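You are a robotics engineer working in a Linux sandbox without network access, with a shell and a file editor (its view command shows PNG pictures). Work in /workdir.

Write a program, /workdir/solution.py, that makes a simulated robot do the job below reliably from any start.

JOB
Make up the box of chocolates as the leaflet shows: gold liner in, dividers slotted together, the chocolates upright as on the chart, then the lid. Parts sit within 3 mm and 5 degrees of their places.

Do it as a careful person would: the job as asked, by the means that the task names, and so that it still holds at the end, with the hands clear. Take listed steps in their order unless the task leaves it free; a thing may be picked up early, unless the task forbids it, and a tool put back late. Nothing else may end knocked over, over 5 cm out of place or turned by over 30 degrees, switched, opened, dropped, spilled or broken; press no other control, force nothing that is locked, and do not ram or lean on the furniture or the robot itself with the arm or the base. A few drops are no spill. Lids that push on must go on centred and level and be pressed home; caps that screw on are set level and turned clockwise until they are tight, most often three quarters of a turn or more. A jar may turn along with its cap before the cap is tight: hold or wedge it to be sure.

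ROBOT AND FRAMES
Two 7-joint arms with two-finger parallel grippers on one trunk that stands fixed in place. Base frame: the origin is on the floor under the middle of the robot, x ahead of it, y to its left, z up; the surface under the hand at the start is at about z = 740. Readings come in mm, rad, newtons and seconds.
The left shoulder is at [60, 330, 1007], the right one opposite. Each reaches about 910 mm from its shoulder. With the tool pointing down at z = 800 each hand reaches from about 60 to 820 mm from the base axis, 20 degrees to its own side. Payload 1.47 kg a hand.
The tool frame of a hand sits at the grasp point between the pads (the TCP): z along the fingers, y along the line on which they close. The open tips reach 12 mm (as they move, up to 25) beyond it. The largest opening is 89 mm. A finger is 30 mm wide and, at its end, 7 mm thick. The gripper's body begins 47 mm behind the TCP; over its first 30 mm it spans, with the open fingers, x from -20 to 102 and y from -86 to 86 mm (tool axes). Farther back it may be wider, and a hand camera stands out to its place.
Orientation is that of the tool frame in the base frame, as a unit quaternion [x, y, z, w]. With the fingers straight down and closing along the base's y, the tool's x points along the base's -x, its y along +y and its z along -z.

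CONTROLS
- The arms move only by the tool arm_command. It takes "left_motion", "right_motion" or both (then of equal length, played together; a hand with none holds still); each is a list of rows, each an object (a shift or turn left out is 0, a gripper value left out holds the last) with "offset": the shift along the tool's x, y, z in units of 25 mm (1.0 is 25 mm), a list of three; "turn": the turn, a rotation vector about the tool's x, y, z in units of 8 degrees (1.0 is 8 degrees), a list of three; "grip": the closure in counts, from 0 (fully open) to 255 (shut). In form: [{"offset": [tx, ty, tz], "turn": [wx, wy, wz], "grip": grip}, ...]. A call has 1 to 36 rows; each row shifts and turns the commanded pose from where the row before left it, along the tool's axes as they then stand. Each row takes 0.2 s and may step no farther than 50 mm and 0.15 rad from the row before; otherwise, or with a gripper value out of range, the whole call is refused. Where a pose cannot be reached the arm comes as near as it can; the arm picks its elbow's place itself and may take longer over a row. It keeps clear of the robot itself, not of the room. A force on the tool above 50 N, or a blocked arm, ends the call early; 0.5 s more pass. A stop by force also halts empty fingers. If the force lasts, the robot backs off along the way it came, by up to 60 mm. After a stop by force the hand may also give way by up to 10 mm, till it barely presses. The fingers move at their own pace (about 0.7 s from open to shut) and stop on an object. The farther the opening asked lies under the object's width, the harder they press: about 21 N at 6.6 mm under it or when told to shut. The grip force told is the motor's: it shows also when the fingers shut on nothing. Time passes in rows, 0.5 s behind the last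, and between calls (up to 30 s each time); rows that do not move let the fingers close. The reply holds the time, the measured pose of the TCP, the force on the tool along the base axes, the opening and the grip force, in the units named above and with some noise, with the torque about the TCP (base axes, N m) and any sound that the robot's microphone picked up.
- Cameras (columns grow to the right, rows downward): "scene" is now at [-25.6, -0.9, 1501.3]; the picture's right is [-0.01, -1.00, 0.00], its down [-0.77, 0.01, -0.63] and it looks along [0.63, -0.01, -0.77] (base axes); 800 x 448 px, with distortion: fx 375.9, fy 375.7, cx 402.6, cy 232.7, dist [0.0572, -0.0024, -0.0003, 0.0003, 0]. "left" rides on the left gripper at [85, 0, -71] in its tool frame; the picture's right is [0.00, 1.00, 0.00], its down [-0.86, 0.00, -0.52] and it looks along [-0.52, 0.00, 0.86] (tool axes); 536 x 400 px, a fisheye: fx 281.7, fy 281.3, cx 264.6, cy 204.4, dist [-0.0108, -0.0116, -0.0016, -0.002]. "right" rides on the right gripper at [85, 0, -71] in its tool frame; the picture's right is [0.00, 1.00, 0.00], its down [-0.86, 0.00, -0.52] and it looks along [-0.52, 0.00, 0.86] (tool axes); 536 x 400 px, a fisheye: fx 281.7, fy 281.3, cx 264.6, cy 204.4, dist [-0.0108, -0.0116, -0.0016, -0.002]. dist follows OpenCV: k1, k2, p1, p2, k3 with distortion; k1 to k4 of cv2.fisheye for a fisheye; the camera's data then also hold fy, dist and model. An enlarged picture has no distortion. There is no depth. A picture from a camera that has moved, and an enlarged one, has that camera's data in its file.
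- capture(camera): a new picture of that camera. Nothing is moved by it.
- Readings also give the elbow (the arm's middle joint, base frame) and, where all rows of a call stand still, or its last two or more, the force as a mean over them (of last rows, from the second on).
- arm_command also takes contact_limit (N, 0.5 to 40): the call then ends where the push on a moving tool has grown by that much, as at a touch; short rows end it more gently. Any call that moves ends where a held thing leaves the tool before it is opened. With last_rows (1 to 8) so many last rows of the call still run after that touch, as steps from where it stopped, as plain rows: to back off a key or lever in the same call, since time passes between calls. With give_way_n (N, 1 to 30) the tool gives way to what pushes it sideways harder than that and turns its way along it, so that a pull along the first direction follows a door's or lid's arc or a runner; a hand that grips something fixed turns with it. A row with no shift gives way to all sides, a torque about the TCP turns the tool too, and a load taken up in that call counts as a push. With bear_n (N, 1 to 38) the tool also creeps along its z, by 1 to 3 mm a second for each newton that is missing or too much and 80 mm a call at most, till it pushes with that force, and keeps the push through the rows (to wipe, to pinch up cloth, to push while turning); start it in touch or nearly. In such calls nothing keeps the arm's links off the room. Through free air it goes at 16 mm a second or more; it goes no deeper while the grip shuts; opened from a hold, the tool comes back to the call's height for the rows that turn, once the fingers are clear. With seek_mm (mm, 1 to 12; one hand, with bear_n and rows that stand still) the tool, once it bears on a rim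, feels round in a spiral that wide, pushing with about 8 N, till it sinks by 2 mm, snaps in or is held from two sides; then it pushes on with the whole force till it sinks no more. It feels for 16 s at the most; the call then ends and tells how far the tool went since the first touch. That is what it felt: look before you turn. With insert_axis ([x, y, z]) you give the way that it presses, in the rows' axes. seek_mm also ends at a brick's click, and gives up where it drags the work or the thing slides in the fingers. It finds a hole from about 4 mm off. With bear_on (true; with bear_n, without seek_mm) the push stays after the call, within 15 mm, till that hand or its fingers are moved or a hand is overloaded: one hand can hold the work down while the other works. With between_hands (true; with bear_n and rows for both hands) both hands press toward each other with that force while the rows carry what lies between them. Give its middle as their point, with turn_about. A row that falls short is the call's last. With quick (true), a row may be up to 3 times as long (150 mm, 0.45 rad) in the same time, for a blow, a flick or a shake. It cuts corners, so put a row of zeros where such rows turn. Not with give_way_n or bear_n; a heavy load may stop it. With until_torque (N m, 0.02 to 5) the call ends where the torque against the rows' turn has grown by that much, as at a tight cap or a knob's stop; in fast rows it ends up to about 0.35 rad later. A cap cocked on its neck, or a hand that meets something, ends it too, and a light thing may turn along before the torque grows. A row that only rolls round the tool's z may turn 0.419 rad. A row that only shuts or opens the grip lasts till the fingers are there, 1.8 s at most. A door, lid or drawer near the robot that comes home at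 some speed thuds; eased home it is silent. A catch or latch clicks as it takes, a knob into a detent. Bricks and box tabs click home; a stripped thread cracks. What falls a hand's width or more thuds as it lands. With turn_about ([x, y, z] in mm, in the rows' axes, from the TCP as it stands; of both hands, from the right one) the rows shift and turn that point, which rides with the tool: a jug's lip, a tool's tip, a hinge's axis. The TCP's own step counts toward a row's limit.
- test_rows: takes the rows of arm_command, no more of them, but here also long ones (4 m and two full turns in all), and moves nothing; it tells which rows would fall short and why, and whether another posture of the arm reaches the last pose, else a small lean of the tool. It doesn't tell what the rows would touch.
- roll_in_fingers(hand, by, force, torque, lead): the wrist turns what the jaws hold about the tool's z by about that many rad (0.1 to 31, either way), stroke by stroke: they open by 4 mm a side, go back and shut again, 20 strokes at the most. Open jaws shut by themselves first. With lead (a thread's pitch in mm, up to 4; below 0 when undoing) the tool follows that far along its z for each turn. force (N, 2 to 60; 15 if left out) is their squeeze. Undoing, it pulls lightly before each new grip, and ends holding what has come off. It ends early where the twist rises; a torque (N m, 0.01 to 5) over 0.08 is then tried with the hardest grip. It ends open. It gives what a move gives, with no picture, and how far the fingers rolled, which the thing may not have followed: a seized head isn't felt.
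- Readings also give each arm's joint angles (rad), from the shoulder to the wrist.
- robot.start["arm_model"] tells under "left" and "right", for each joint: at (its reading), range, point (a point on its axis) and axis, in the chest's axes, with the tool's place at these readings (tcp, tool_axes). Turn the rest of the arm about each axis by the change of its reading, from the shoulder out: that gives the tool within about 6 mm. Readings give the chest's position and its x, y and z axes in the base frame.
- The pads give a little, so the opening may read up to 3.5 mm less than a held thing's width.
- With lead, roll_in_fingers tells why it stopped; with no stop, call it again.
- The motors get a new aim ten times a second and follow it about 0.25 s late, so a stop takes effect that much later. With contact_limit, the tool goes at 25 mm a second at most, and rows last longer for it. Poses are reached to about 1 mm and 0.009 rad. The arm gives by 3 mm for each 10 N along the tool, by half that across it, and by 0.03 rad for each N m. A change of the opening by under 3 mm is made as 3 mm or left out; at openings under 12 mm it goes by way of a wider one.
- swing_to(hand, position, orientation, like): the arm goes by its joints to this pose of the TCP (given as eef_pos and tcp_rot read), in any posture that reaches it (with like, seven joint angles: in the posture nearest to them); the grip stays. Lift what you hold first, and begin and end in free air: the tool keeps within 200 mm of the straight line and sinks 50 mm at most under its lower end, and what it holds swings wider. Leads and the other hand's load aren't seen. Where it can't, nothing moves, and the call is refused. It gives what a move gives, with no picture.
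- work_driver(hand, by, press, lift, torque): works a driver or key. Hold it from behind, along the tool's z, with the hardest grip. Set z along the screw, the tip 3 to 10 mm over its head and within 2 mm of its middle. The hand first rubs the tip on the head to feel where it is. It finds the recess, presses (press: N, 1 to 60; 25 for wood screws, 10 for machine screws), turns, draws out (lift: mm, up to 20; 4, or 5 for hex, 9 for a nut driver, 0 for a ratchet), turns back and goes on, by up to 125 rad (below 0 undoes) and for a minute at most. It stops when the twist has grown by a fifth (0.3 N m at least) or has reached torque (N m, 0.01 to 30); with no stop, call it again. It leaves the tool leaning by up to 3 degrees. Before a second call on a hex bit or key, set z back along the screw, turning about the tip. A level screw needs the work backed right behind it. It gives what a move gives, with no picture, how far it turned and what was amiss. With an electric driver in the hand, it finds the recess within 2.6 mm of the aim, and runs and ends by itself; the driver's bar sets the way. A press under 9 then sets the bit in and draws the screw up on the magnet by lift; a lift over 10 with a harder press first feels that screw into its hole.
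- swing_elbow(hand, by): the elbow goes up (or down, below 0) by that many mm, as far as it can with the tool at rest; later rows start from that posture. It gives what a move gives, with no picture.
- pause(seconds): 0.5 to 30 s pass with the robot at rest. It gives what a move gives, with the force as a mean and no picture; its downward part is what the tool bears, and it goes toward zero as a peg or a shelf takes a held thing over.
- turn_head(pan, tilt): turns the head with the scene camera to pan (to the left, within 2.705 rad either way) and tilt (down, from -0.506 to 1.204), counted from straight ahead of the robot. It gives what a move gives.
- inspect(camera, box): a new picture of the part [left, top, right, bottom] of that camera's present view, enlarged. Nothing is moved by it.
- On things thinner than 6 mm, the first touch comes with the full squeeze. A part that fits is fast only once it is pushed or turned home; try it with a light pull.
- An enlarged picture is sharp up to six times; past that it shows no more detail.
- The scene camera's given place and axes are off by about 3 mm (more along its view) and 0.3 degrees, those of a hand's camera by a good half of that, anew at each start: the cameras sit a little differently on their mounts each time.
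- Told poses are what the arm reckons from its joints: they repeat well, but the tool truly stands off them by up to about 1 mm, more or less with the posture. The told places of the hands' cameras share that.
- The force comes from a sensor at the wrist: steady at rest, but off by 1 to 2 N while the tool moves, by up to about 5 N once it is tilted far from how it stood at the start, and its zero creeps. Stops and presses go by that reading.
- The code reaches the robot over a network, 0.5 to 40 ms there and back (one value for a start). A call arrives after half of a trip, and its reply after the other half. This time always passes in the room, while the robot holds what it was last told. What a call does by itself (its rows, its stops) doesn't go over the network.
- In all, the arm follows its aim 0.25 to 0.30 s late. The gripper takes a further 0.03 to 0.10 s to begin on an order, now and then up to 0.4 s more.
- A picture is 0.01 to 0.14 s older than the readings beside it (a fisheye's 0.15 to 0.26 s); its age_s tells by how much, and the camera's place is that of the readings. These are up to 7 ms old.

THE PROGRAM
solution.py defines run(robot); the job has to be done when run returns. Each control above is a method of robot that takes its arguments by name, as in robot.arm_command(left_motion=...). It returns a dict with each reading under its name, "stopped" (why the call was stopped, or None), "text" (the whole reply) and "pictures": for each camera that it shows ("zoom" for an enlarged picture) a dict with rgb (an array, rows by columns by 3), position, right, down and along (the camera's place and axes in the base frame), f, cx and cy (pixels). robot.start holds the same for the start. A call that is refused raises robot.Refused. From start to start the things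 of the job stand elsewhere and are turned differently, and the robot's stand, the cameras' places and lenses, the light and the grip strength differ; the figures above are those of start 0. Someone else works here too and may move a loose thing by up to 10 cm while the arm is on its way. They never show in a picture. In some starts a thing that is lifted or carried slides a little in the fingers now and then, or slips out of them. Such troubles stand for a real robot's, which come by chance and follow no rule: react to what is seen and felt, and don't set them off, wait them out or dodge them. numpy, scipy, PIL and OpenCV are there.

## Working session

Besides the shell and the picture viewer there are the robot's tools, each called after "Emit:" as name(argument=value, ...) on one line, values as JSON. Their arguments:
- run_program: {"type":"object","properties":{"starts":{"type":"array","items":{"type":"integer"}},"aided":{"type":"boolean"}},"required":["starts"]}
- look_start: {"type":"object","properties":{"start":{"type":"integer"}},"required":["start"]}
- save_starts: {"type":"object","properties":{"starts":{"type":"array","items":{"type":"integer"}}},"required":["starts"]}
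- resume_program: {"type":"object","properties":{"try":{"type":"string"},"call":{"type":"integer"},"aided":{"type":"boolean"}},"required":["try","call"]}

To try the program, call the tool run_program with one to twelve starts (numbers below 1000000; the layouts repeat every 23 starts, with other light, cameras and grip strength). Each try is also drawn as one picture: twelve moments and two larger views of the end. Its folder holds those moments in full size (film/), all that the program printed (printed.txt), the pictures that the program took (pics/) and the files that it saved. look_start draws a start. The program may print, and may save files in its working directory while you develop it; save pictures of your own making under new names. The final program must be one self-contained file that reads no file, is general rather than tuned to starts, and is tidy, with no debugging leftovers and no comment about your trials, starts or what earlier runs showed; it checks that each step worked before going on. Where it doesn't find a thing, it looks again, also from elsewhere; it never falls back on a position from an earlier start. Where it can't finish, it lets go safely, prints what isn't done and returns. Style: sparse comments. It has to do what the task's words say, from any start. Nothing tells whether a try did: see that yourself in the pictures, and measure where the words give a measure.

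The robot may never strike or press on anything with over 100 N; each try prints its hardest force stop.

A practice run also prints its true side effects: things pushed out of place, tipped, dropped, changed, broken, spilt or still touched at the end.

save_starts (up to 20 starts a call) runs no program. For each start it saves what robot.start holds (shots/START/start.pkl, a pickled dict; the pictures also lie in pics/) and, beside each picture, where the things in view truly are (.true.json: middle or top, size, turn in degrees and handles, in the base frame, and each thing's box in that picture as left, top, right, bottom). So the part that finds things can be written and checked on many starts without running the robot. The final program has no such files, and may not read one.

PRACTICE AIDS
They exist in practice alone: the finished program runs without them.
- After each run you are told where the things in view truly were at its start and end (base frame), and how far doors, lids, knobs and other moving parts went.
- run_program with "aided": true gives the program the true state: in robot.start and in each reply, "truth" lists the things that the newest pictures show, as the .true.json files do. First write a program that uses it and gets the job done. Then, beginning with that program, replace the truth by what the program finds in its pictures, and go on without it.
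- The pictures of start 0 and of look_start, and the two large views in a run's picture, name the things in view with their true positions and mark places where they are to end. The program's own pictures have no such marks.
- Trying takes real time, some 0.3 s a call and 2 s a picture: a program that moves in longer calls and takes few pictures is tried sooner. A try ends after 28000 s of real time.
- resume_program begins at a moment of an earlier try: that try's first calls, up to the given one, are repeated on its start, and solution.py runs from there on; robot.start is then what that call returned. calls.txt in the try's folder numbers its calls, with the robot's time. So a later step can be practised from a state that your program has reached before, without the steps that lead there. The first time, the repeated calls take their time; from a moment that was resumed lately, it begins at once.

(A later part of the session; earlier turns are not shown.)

View /workdir/dev/ov0.png

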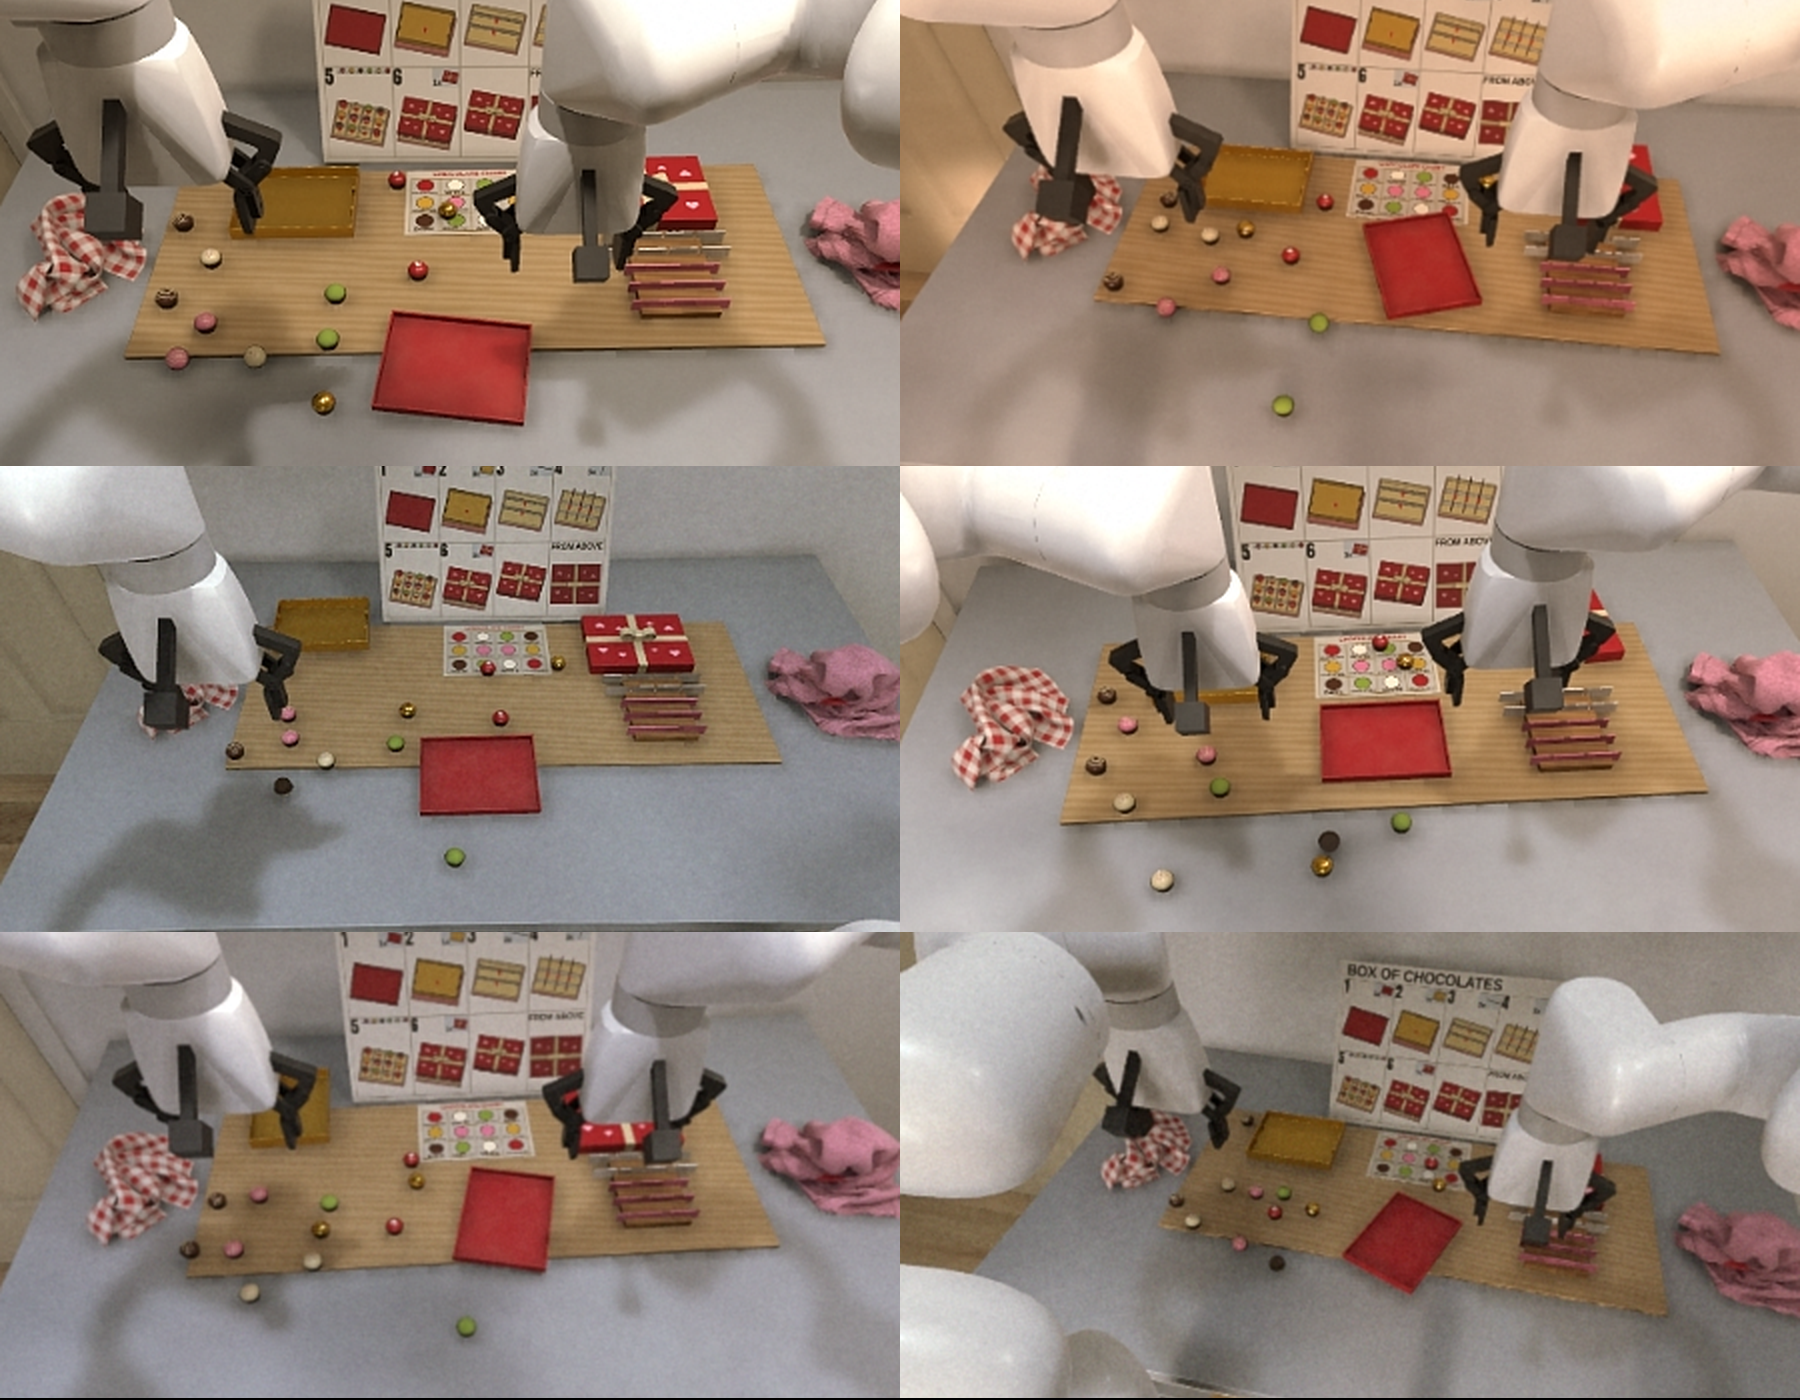

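```bash
cd /workdir; cat > dev/base.py <<'E'
import numpy as np, cv2, os, time, pickle
from scipy.spatial.transform import Rotation as Rot

def down(yaw=0.0):
    return Rot.from_euler('z', yaw).as_matrix() @ np.diag([-1.0, 1.0, -1.0])

class Bot:
    def __init__(s, robot):
        s.r = robot; s.last = robot.start
    def pose(s, h):
        return np.array(s.last[h+'_eef_pos'], float), Rot.from_quat(s.last[h+'_tcp_rot']).as_matrix()
    def rows(s, h, p, R, step=40., n=None):
        p0, R0 = s.pose(h)
        p = np.array(p, float)
        rv = Rot.from_matrix(R0.T @ R).as_rotvec()
        if n is None:
            n = int(max(1, np.ceil(np.linalg.norm(p-p0)/step), np.ceil(np.linalg.norm(rv)/0.14)))
        out = []; Rc = R0
        for i in range(n):
            out.append({'offset': (Rc.T @ (p-p0)/n/25).tolist(), 'turn': (np.degrees(rv)/n/8).tolist()})
            Rc = Rc @ Rot.from_rotvec(rv/n).as_matrix()
        return out
    def move(s, h, p, R, grip=None, step=40., **kw):
        rows = s.rows(h, p, R, step)
        if grip is not None: rows[0]['grip'] = grip
        s.last = s.r.arm_command(**{h+'_motion': rows}, **kw)
        q, Q = s.pose(h)
        print('move', h, np.round(p,1), 'err', np.round(q-p,2), np.round(Rot.from_matrix(Q@R.T).as_rotvec(),4), 't', s.last['time_s'], 'F', s.last[h+'_contact_force'], 'w', s.last[h+'_gripper_width'], s.last['stopped'], list(s.last.get('pictures',{})))
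        return s.last
    def grip(s, h, g, n=1):
        s.last = s.r.arm_command(**{h+'_motion': [{'grip': g}]*n})
        print('grip', h, g, s.last[h+'_gripper_width'], s.last[h+'_finger_force'], s.last['time_s'])
        return s.last
E
cat > dev/e1.py <<'E'
def run(robot):
    print(os.getcwd(), os.listdir('.'), os.path.exists('/workdir/dev'))
    print([a for a in dir(robot) if not a.startswith('_')])
    b = Bot(robot)
    print(robot.start.get('truth'))
    r=b.move('right', [350,-450,1000], down(0))
    print(r['text'])
    b.move('left', [350,480,1000], down(0))
    r = robot.capture(camera='scene'); print(r['text'], r.keys())
    for box in ([320,45,490,170],[320,60,405,115],[400,60,485,115],[320,108,405,165],[400,108,485,165],[360,155,460,205],[440,145,570,250],[270,150,370,210],[340,225,450,300],[235,175,350,295]):
        r = robot.inspect(camera='scene', box=box); z = r['pictures']['zoom']; print({k:(v if k!='rgb' else v.shape) for k,v in z.items()})
    print(r['text'])
    b.move('right', [560,-280,900], down(0))
    robot.capture(camera='right')
    robot.inspect(camera='right', box=[130,60,400,260])
    b.move('right', [700,-280,900], down(0))
    robot.inspect(camera='right', box=[130,60,400,260])
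    b.move('right', [640,-280,860], down(np.pi/2))
    robot.inspect(camera='right', box=[130,60,400,260])
    b.move('left', [720,230,900], down(0))
    robot.inspect(camera='left', box=[130,60,400,260])
    b.move('left', [520,300,830], down(0))
    robot.inspect(camera='left', box=[130,60,400,260])
    b.move('left', [520,300,900], down(0))
    for g in (50,100,150,200,230,245,250,255):
        b.grip('left', g)
    robot.capture(camera='left')
E
cat dev/base.py dev/e1.py > solution.py
```

```text
(no output)
```

Emit:
run_program(starts=[0], aided=true)

```text
start 0: the program ran to its end; ended at 27 s after 34 calls; force stops 0; side effects: none; picture: runs/004_start0/film.png
truly, at the start (base frame, mm): red box bottom middle [499.0, 7.0, 753.0], turned 82.0 degrees; gold liner middle [787.0, 230.0, 758.0], turned -90.0 degrees; long divider middle [670.0, -280.0, 762.0], turned -90.0 degrees; long divider middle [700.0, -280.0, 762.0], turned -90.0 degrees; short divider middle [580.0, -280.0, 762.0], turned -90.0 degrees; short divider middle [610.0, -280.0, 762.0], turned -90.0 degrees; short divider middle [640.0, -280.0, 762.0], turned -90.0 degrees; raspberry chocolate middle [651.0, 54.0, 758.0], turned -113.0 degrees; white chocolate middle [516.0, 249.0, 755.0], turned 143.0 degrees; green tea chocolate middle [539.0, 163.0, 758.0], turned -77.0 degrees; dark chocolate middle [610.0, 375.0, 758.0], turned -90.0 degrees; gold foil chocolate middle [452.0, 161.0, 750.0], turned 92.0 degrees; strawberry chocolate middle [516.0, 341.0, 755.0], turned -76.0 degrees; strawberry chocolate middle [569.0, 318.0, 758.0], turned -116.0 degrees; gold foil chocolate middle [764.0, 14.0, 760.0], turned 50.0 degrees; dark chocolate middle [750.0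, 384.0, 758.0], turned -42.0 degrees
truly, at the end (base frame, mm): red box bottom middle [499.0, 7.0, 753.0], turned 82.0 degrees; gold liner middle [787.0, 230.0, 758.0], turned -90.0 degrees; long divider middle [670.0, -280.0, 762.0], turned -90.0 degrees; long divider middle [700.0, -280.0, 762.0], turned -90.0 degrees; short divider middle [580.0, -280.0, 762.0], turned -90.0 degrees; short divider middle [610.0, -280.0, 762.0], turned -90.0 degrees; short divider middle [640.0, -280.0, 762.0], turned -90.0 degrees; raspberry chocolate middle [651.0, 54.0, 758.0], turned -113.0 degrees; white chocolate middle [516.0, 249.0, 755.0], turned 143.0 degrees; green tea chocolate middle [539.0, 163.0, 758.0], turned -77.0 degrees; dark chocolate middle [610.0, 375.0, 758.0], turned -90.0 degrees; gold foil chocolate middle [452.0, 161.0, 750.0], turned 92.0 degrees; strawberry chocolate middle [516.0, 341.0, 755.0], turned -76.0 degrees; strawberry chocolate middle [569.0, 318.0, 758.0], turned -116.0 degrees; gold foil chocolate middle [764.0, 14.0, 760.0], turned 50.0 degrees; dark chocolate middle [750.0, 384.0, 758.0], turned -42.0 degrees
01,  1.5013e+03]), 'right': array([-0.0116, -0.9999,  0.    ]), 'down': array([-0.7733,  0.009 , -0.634 ]), 'along': array([ 0.634 , -0.0074, -0.7733]), 'f': 2977.3, 'cx': 85.6, 'cy': 982.0, 'age_s': 0.03, 'rgb': (448, 800, 3)}
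{'position': array([-2.5600e+01, -9.0000e-01,  1.5013e+03]), 'right': array([-0.0116, -0.9999,  0.    ]), 'down': array([-0.7733,  0.009 , -0.634 ]), 'along': array([ 0.634 , -0.0074, -0.7733]), 'f': 3010.7, 'cx': 341.0, 'cy': 645.2, 'age_s': 0.027, 'rgb': (448, 800, 3)}
{'position': array([-2.5600e+01, -9.0000e-01,  1.5013e+03]), 'right': array([-0.0116, -0.9999,  0.    ]), 'down': array([-0.7733,  0.009 , -0.634 ]), 'along': array([ 0.634 , -0.0074, -0.7733]), 'f': 1608.3, 'cx': -33.9, 'cy': 373.7, 'age_s': 0.024, 'rgb': (448, 800, 3)}
{'position': array([-2.5600e+01, -1.0000e+00,  1.5013e+03]), 'right': array([-0.0116, -0.9999,  0.    ]), 'down': array([-0.7733,  0.009 , -0.634 ]), 'along': array([ 0.634 , -0.0074, -0.7733]), 'f': 2810.8, 'cx': 1013.8, 'cy': 616.6, 'age_s': 0.044, 'rgb': (448, 800, 3)}
{'position': array([-2.5600e+01, -1.0000e+00,  1.5013e+03]), 'right': array([-0.0117, -0.9999,  0.    ]), 'down': array([-0.7733,  0.009 , -0.634 ]), 'along': array([ 0.634 , -0.0074, -0.7733]), 'f': 2249.2, 'cx': 445.4, 'cy': 45.9, 'age_s': 0.041, 'rgb': (448, 800, 3)}
{'position': array([-2.5600e+01, -9.0000e-01,  1.5013e+03]), 'right': array([-0.0117, -0.9999,  0.    ]), 'down': array([-0.7733,  0.009 , -0.634 ]), 'along': array([ 0.634 , -0.0074, -0.7733]), 'f': 1405.4, 'cx': 808.1, 'cy': 215.3, 'age_s': 0.038, 'rgb': (448, 800, 3)}
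3.74 times; it has an f, cx and cy of its own
move right [ 560 -280  900] err [ 1.  -0.3  0.4] [0.    0.002 0.   ] t 7.8 F [0.0, 0.1, 0.1] w 88.7 None []
move right [ 700 -280  900] err [-0.2  0.2 -0.2] [0.002 0.002 0.002] t 9.2 F [-0.2, 0.1, 0.4] w 88.7 None []
move right [ 640 -280  860] err [36.5 -0.7 24.9] [ 0.0059 -0.0029 -0.9551] t 11.0 F [0.2, -0.1, 0.2] w 88.7 None []
move left [720 230 900] err [-0.5  1.1 -0.4] [0.    0.002 0.   ] t 14.1 F [-0.1, -0.2, 0.0] w 88.7 None []
move left [520 300 830] err [ 1.1 -0.6  0.1] [0. 0. 0.] t 16.6 F [0.1, 0.1, -0.1] w 88.7 None []
move left [520 300 900] err [-0.1 -0.4 -0.2] [ 0.    -0.004  0.   ] t 17.6 F [0.1, 0.3, -0.2] w 88.7 None []
grip left 50 71.9 0.0 19.6
grip left 100 53.9 0.0 20.5
grip left 150 36.8 0.0 21.5
grip left 200 18.8 0.1 22.4
grip left 230 8.1 0.0 23.4
grip left 245 3.5 0.0 24.6
grip left 250 1.7 0.0 25.9
grip left 255 0.0 17.3 26.6
```

```bash
cd /workdir/runs/004_start0; ls . pics film; head -c 3500 printed.txt; cat calls.txt | head -40
```

```text
.:
calls.txt
film
film.png
pics
printed.txt
solution.py

film:
00_0s.png
01_0s.png
02_5s.png
03_5s.png
04_11s.png
05_11s.png
06_17s.png
07_17s.png
08_22s.png
09_22s.png
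10_27s.png
11_27s.png

pics:
000_left.json
000_left.png
000_right.json
000_right.png
000_scene.json
000_scene.png
003_scene.json
003_scene.png
004_zoom.json
004_zoom.png
005_zoom.json
005_zoom.png
006_zoom.json
006_zoom.png
007_zoom.json
007_zoom.png
008_zoom.json
008_zoom.png
009_zoom.json
009_zoom.png
010_zoom.json
010_zoom.png
011_zoom.json
011_zoom.png
012_zoom.json
012_zoom.png
013_zoom.json
013_zoom.png
015_right.json
015_right.png
016_zoom.json
016_zoom.png
018_zoom.json
018_zoom.png
021_zoom.json
021_zoom.png
023_zoom.json
023_zoom.png
026_zoom.json
026_zoom.png
037_left.json
037_left.png
/workdir/runs/004_start0 ['.link', 'solution.py', 'printed.txt', 'pics'] True
['Refused', 'start']
[{'name': 'red box bottom', 'centre': [499.0, 7.0, 753.0], 'size': [178.0, 136.0, 13.0], 'yaw': 82.0, 'tilt': 4, 'foot_top_z': [740.0, 765.0]}, {'name': 'gold liner', 'centre': [787.0, 230.0, 758.0], 'size': [170.0, 128.0, 21.0], 'yaw': -90.0, 'tilt': 0, 'foot_top_z': [748.0, 769.0]}, {'name': 'long divider', 'centre': [670.0, -280.0, 762.0], 'size': [165.0, 2.0, 18.0], 'yaw': -90.0, 'tilt': 0, 'foot_top_z': [753.0, 771.0]}, {'name': 'long divider', 'centre': [700.0, -280.0, 762.0], 'size': [165.0, 2.0, 18.0], 'yaw': -90.0, 'tilt': 0, 'foot_top_z': [753.0, 771.0]}, {'name': 'short divider', 'centre': [580.0, -280.0, 762.0], 'size': [123.0, 2.0, 18.0], 'yaw': -90.0, 'tilt': 0, 'foot_top_z': [753.0, 771.0]}, {'name': 'short divider', 'centre': [610.0, -280.0, 762.0], 'size': [123.0, 2.0, 18.0], 'yaw': -90.0, 'tilt': 0, 'foot_top_z': [753.0, 771.0]}, {'name': 'short divider', 'centre': [640.0, -280.0, 762.0], 'size': [123.0, 2.0, 18.0], 'yaw': -90.0, 'tilt': 0, 'foot_top_z': [753.0, 771.0]}, {'name': 'raspberry chocolate', 'centre': [651.0, 54.0, 758.0], 'size': [27.0, 27.0, 21.0], 'yaw':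 -113.0, 'tilt': 0, 'foot_top_z': [748.0, 769.0]}, {'name': 'white chocolate', 'centre': [516.0, 249.0, 755.0], 'size': [27.0, 27.0, 21.0], 'yaw': 143.0, 'tilt': 29, 'foot_top_z': [736.0, 773.0]}, {'name': 'green tea chocolate', 'centre': [539.0, 163.0, 758.0], 'size': [27.0, 27.0, 21.0], 'yaw': -77.0, 'tilt': 0, 'foot_top_z': [748.0, 769.0]}, {'name': 'dark chocolate', 'centre': [610.0, 375.0, 758.0], 'size': [27.0, 27.0, 21.0], 'yaw': -90.0, 'tilt': 0, 'foot_top_z': [748.0, 769.0]}, {'name': 'gold foil chocolate', 'centre': [452.0, 161.0, 750.0], 'size': [27.0, 27.0, 21.0], 'yaw': 92.0, 'tilt': 0, 'foot_top_z': [740.0, 761.0]}, {'name': 'strawberry chocolate', 'centre': [516.0, 341.0, 755.0], 'size': [27.0, 27.0, 21.0], 'yaw': -76.0, 'tilt': 28, 'foot_top_z': [738.0, 772.0]}, {'name': 'strawberry chocolate', 'centre': [569.0, 318.0, 758.0], 'size': [27.0, 27.0, 21.0], 'yaw': -116.0, 'tilt': 0, 'foot_top_z': [748.0, 769.0]}, {'name': 'gold foil chocolate', 'centre': [764.0, 14.0, 760.0], 'size': [27.0, 27.0, 21.0], 'yaw': 50.0, 'tilt': 0, 'foot_top_z': [750.0, 771.0]}, {'name': 'dark chocolate', 'centre': [750.0, 384.0, 758.0], 'size': [27.0, 27.0, 21.0], 'yaw': -42.0, 'tilt': 0, 'foot_top_z': [748.0, 769.0]}]
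move right [ 350 -450 1000] err [-0.9  0.1 -1. ] [0.004 0.    0.002] t 2.6 F [-0.1, 0.4, 0.1] w 88.7 None []
time_s: 2.6
left_eef_pos: [411.4, 211.6, 1092.4]
left_tcp_rot: [0.0, 1.0, -0.001, 0.0]
left_contact_force: [-0.1, 0.1, 0.0]
left_torque: [-0.01, -0.02, 0.0]
left_gripper_width: 88.7
left_finger_force: 0.0
left_joint angles: [1.187, -0.485, -0.654, 2.03, -0.288, 1.511, -2.534]
left_elbow: [51.8, 435.1, 1286.1]
right_eef_pos: [349.1, -449.9, 999.0]
right_tcp_rot: [-0.001, 1.0, 0.002, 0.0]
right_contact_force: [-0.1, 0.4, 0.1]
right_torque: [-0.05, -0.02, 0.0]
right_gripper_width: 88.7
right_finger_force: 0.0
right_joint angles: [0.524, -0.785, -0.705, 2.433, -0.48, 1.382, -3.065]
right_elbow: [-78.0, -449.1, 1242.9]
right joints allow a turn about the tool's z of: [6.283, -0.873]
chest position: [-0.1, 0.1, 1007.2]
chest axes: [[1.0, 0.0, 0.0], [0.0, 1.0, 0.0], [0.0, 0.0, 1.0]]
head pan, tilt: [-0.012, 0.885]
move left [ 350  480 1000] err [-0.3  0.6  0. ] [-0.002  0.     0.   ] t 4.9 F [0.0, -0.3, 0.1] w 88.7 None []
taken dict_keys(['stopped', '1 2.6 s arm_command
2 4.9 s arm_command
3 4.9 s capture
4 4.9 s inspect
5 5.0 s inspect
6 5.0 s inspect
7 5.0 s inspect
8 5.0 s inspect
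9 5.1 s inspect
10 5.1 s inspect
11 5.1 s inspect
12 5.2 s inspect
13 5.2 s inspect
14 7.8 s arm_command
15 7.8 s capture
16 7.8 s inspect
17 9.2 s arm_command
18 9.2 s inspect
19 11.0 s arm_command
20 11.0 s inspect
21 14.1 s arm_command
22 14.1 s inspect
23 16.6 s arm_command
24 16.6 s inspect
25 17.6 s arm_command
26 19.6 s arm_command
27 20.5 s arm_command
28 21.5 s arm_command
29 22.4 s arm_command
30 23.4 s arm_command
31 24.6 s arm_command
32 25.9 s arm_command
33 26.6 s arm_command
34 26.6 s capture
```

View /workdir/runs/004_start0/film.png

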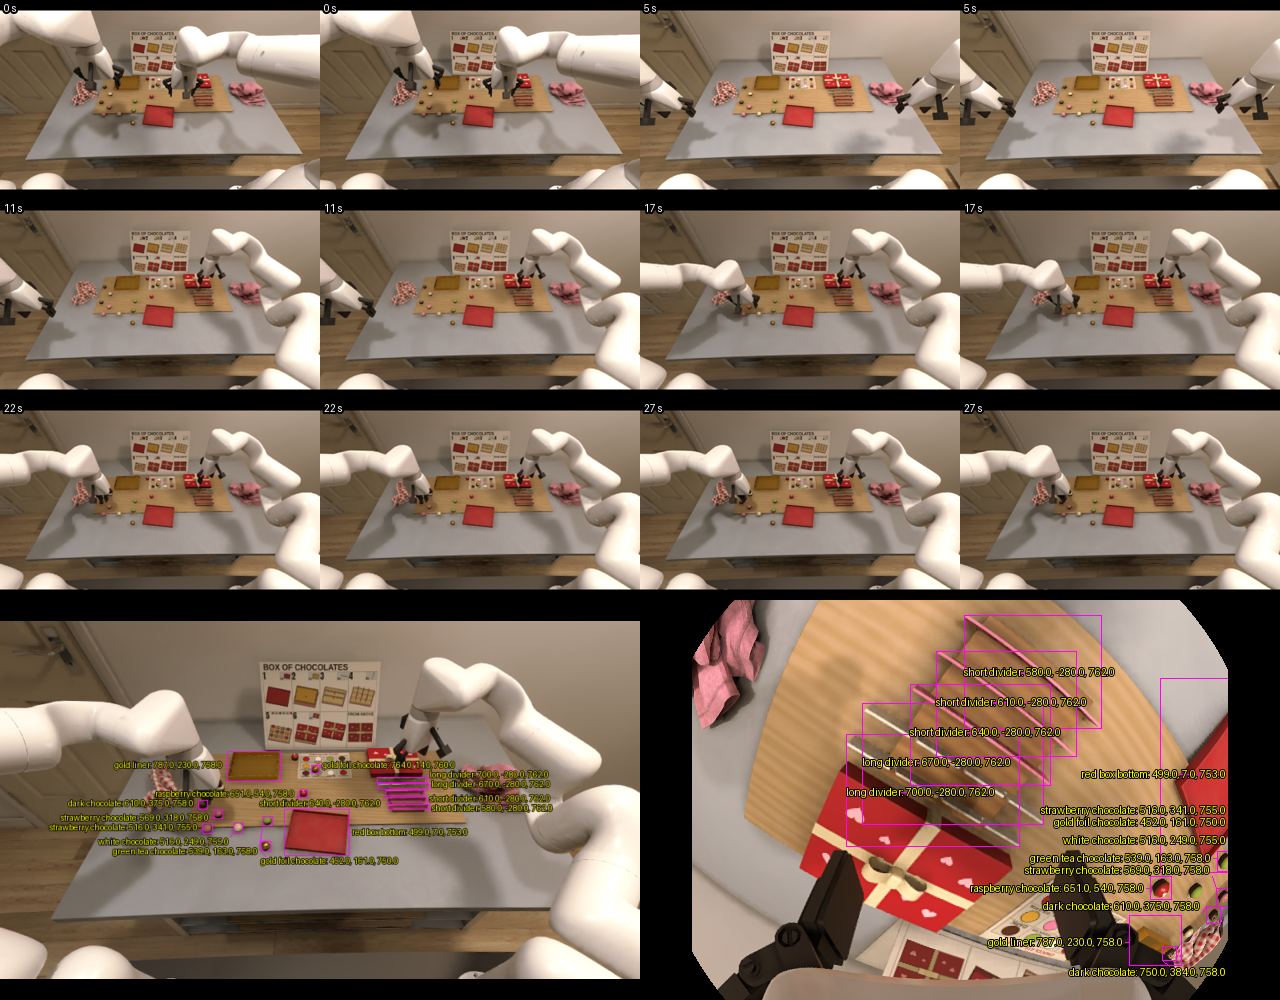

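```bash
cd /workdir; cat > dev/mont.py <<'E'
import sys
from PIL import Image, ImageDraw
out,cols=sys.argv[1],int(sys.argv[2]); fs=sys.argv[3:]
ims=[Image.open(f).convert('RGB') for f in fs]
w=max(i.width for i in ims);h=max(i.height for i in ims)
W=Image.new('RGB',(w*cols,h*((len(ims)+cols-1)//cols)))
for k,i in enumerate(ims):
    W.paste(i,((k%cols)*w,(k//cols)*h)); ImageDraw.Draw(W).text(((k%cols)*w+3,(k//cols)*h+3),fs[k].split('/')[-1],fill=(0,255,255))
W.save(out)
E
P=runs/004_start0/pics; python3 dev/mont.py dev/m1.png 2 $P/004_zoom.png $P/009_zoom.png $P/005_zoom.png $P/006_zoom.png $P/007_zoom.png $P/008_zoom.png;  python3 dev/mont.py dev/m2.png 2 $P/003_scene.png $P/01[0-3]_zoom.png; python3 dev/mont.py dev/m3.png 3 $P/015_right.png $P/016_zoom.png $P/018_zoom.png $P/02*_zoom.png $P/037_left.png
```

```text
(no output)
```

View /workdir/dev/m1.png

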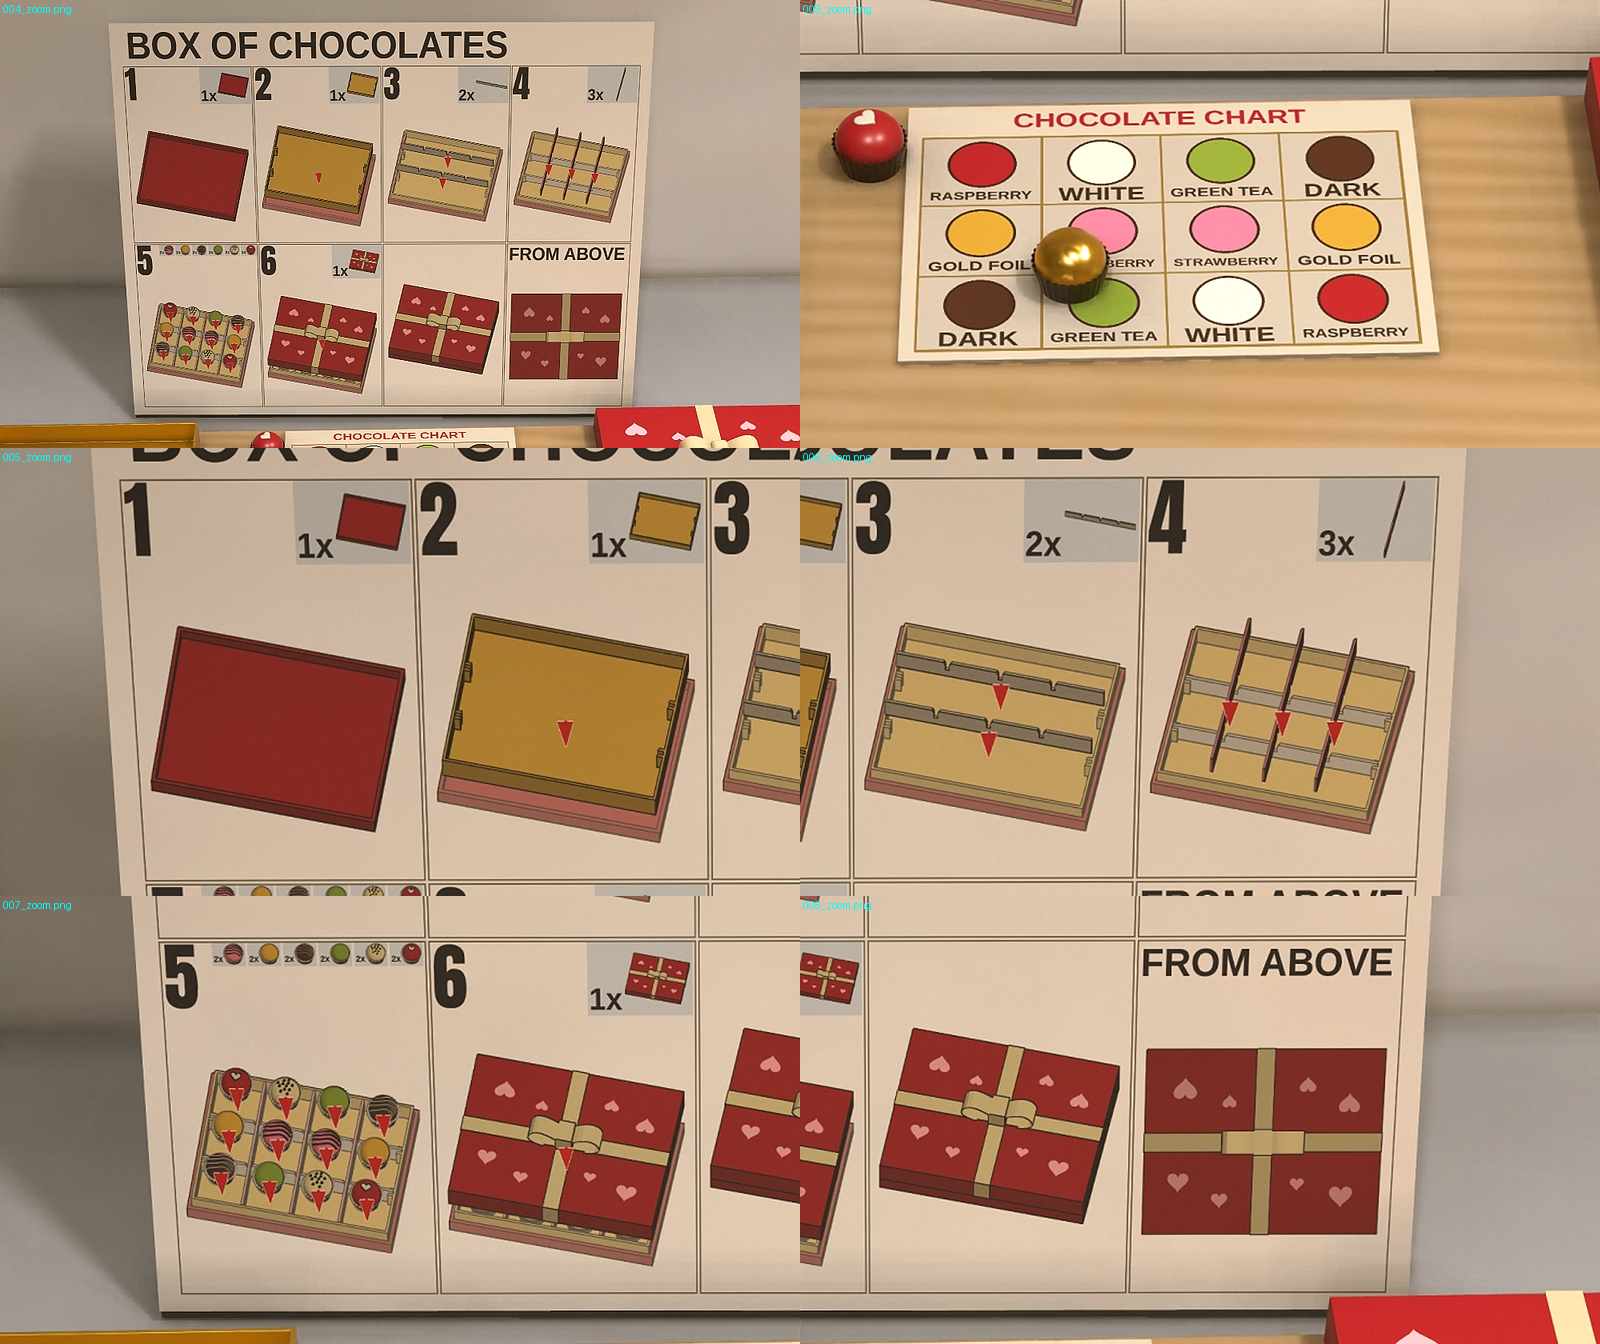

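View /workdir/dev/m2.png

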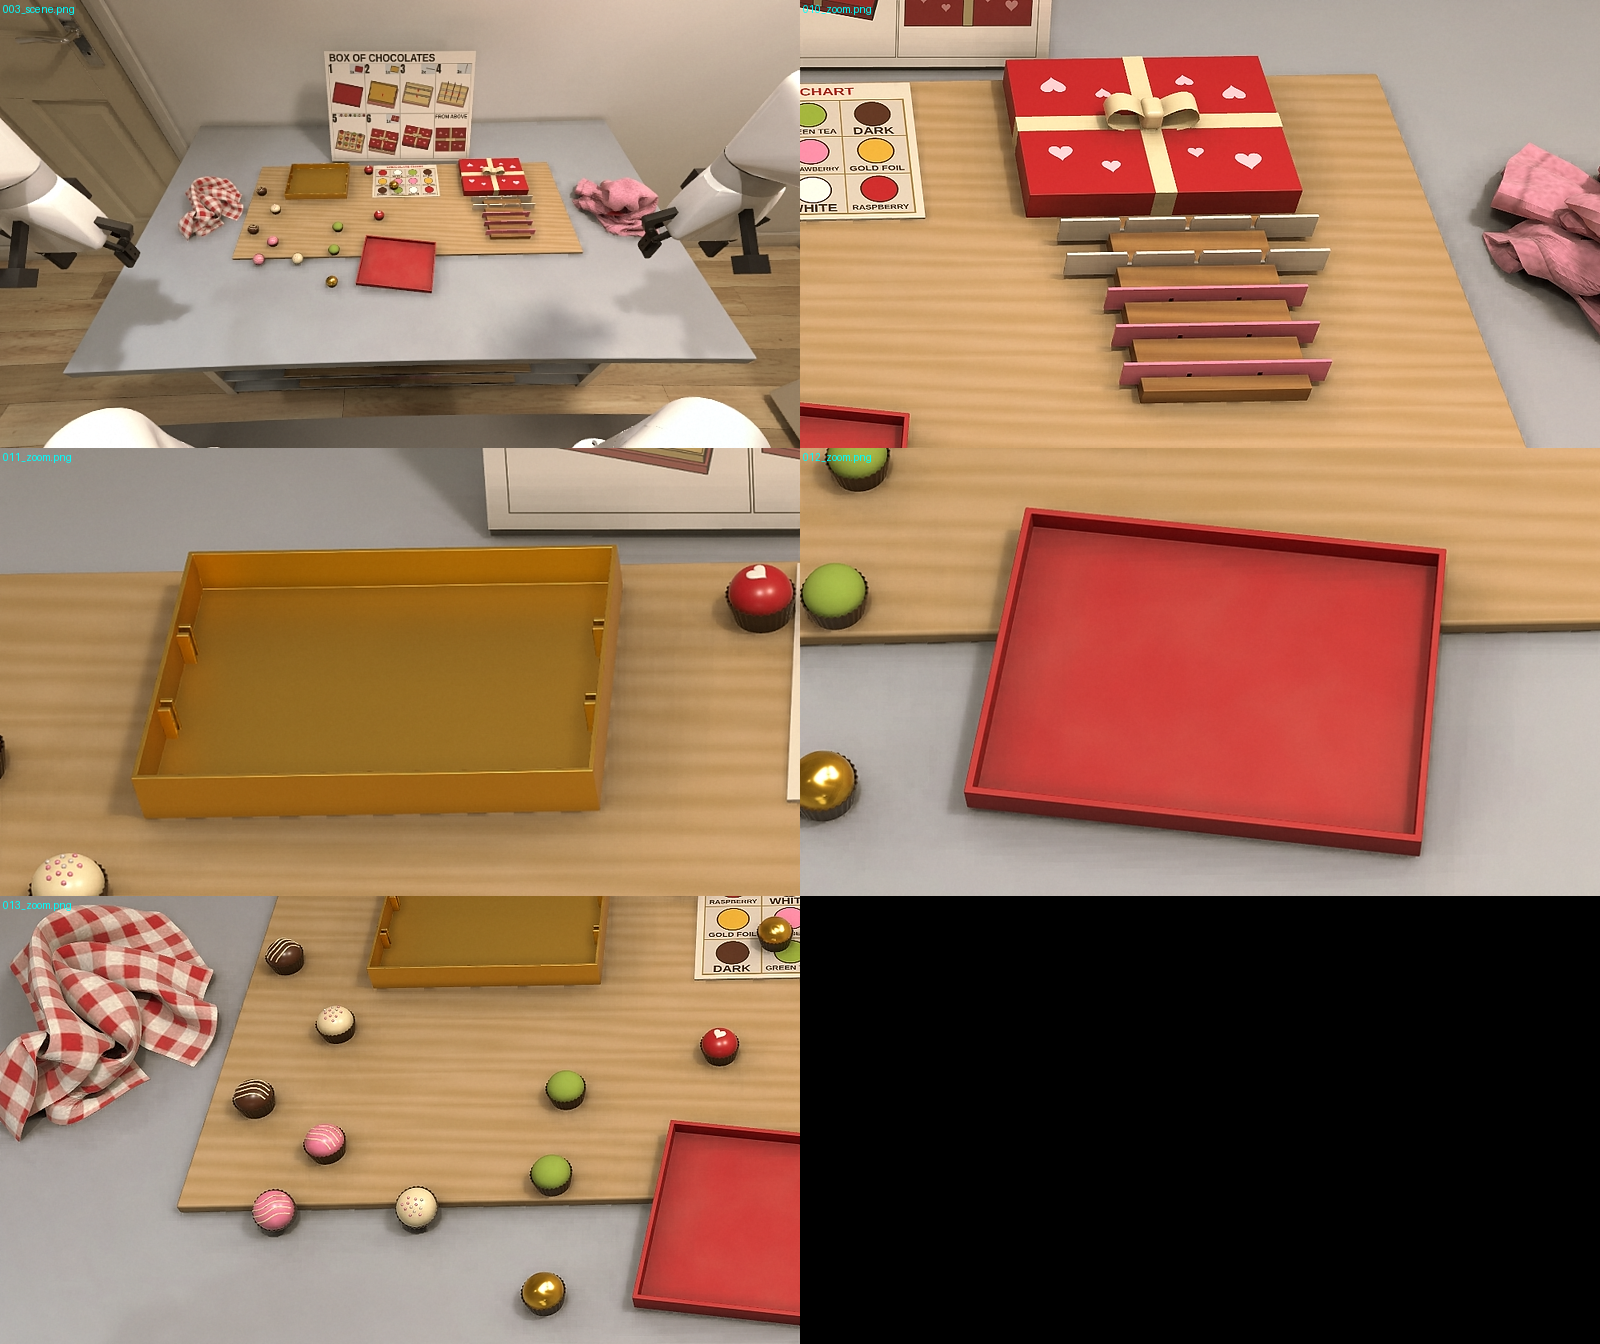

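View /workdir/dev/m3.png

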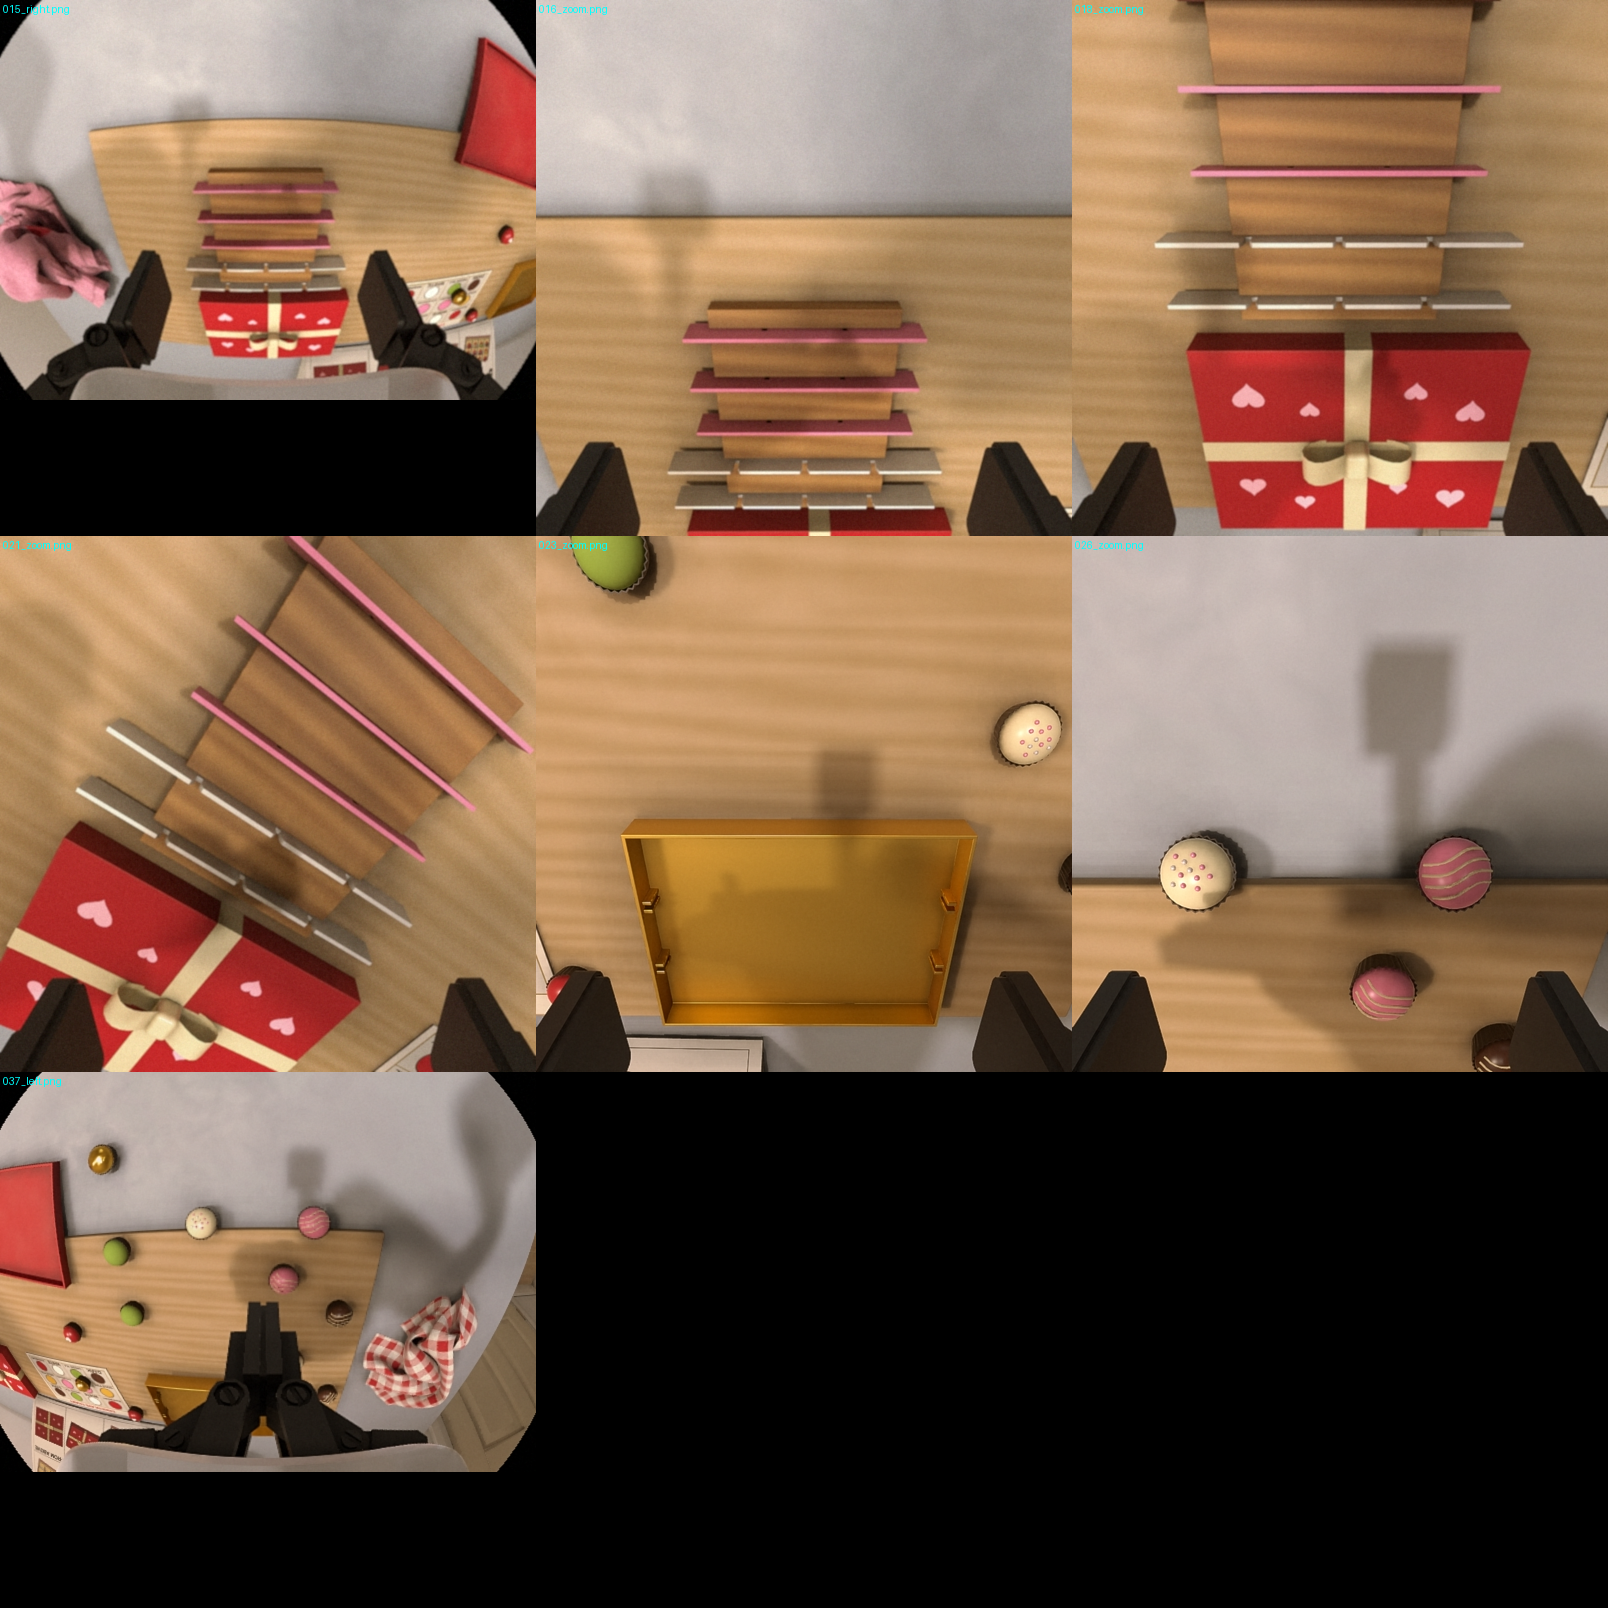

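```bash
cd /workdir; cat runs/004_start0/pics/016_zoom.json; echo; cat runs/004_start0/pics/015_right.json; echo; cat >> dev/base.py <<'E'

def project(cam, P):
    d = np.asarray(P, float) - cam['position']
    x, y, z = d @ cam['right'], d @ cam['down'], d @ cam['along']
    model = cam.get('model')
    if model == 'fisheye':
        r = np.hypot(x, y); t = np.arctan2(r, z); k = cam['dist']
        s = t * (1 + k[0]*t**2 + k[1]*t**4 + k[2]*t**6 + k[3]*t**8) / np.maximum(r, 1e-9)
        u, v = x*s, y*s
    else:
        u, v = x/z, y/z
        if model == 'radial':
            k = cam['dist']; r2 = u*u+v*v; g = 1+k[0]*r2+k[1]*r2*r2+k[4]*r2**3
            u, v = u*g+2*k[2]*u*v+k[3]*(r2+2*u*u), v*g+k[2]*(r2+2*v*v)+2*k[3]*u*v
    return np.stack([cam['f']*u+cam['cx'], cam.get('fy', cam['f'])*v+cam['cy']], -1)
E
cat > dev/e2.py <<'E'
def run(robot):
    b = Bot(robot)
    rr = b.rows('right', [330,-470,1000], down(-0.3), n=12); rl = b.rows('left', [330,500,1000], down(0.3), n=12)
    b.last = robot.arm_command(left_motion=rl, right_motion=rr)
    robot.turn_head(pan=0.03, tilt=0.9)
    cam = robot.capture(camera='scene')['pictures']['scene']
    def tile(x0,x1,y0,y1):
        uv = project(cam, [[x,y,z] for x in (x0,x1) for y in (y0,y1) for z in (740,780)])
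        box = [int(v) for v in (*uv.min(0), *uv.max(0))]
        z = robot.inspect(camera='scene', box=box)['pictures']['zoom']
        print(box, z['f'])
    for x0,x1 in ((300,630),(590,1020)):
        for y0,y1 in ((180,580),(-180,220),(-540,-140)):
            tile(x0,x1,y0,y1)
E
cat dev/base.py dev/e2.py > solution.py
```

```text
{"position": [476.3, -280.0, 972.3], "right": [0.0006, 1.0, 0.0007], "down": [0.8571, -0.001, 0.5153], "along": [0.5153, 0.0003, -0.8571], "f": 458.3, "cx": 266.8, "cy": 361.3, "age_s": 0.226}
{"position": [476.4, -280.0, 972.3], "right": [0.0008, 1.0, 0.0006], "down": [0.8571, -0.0011, 0.5153], "along": [0.5153, 0.0001, -0.8571], "f": 281.7, "cx": 264.6, "cy": 204.4, "fy": 281.3, "dist": [-0.0108, -0.0116, -0.0016, -0.002], "model": "fisheye", "age_s": 0.229}
```

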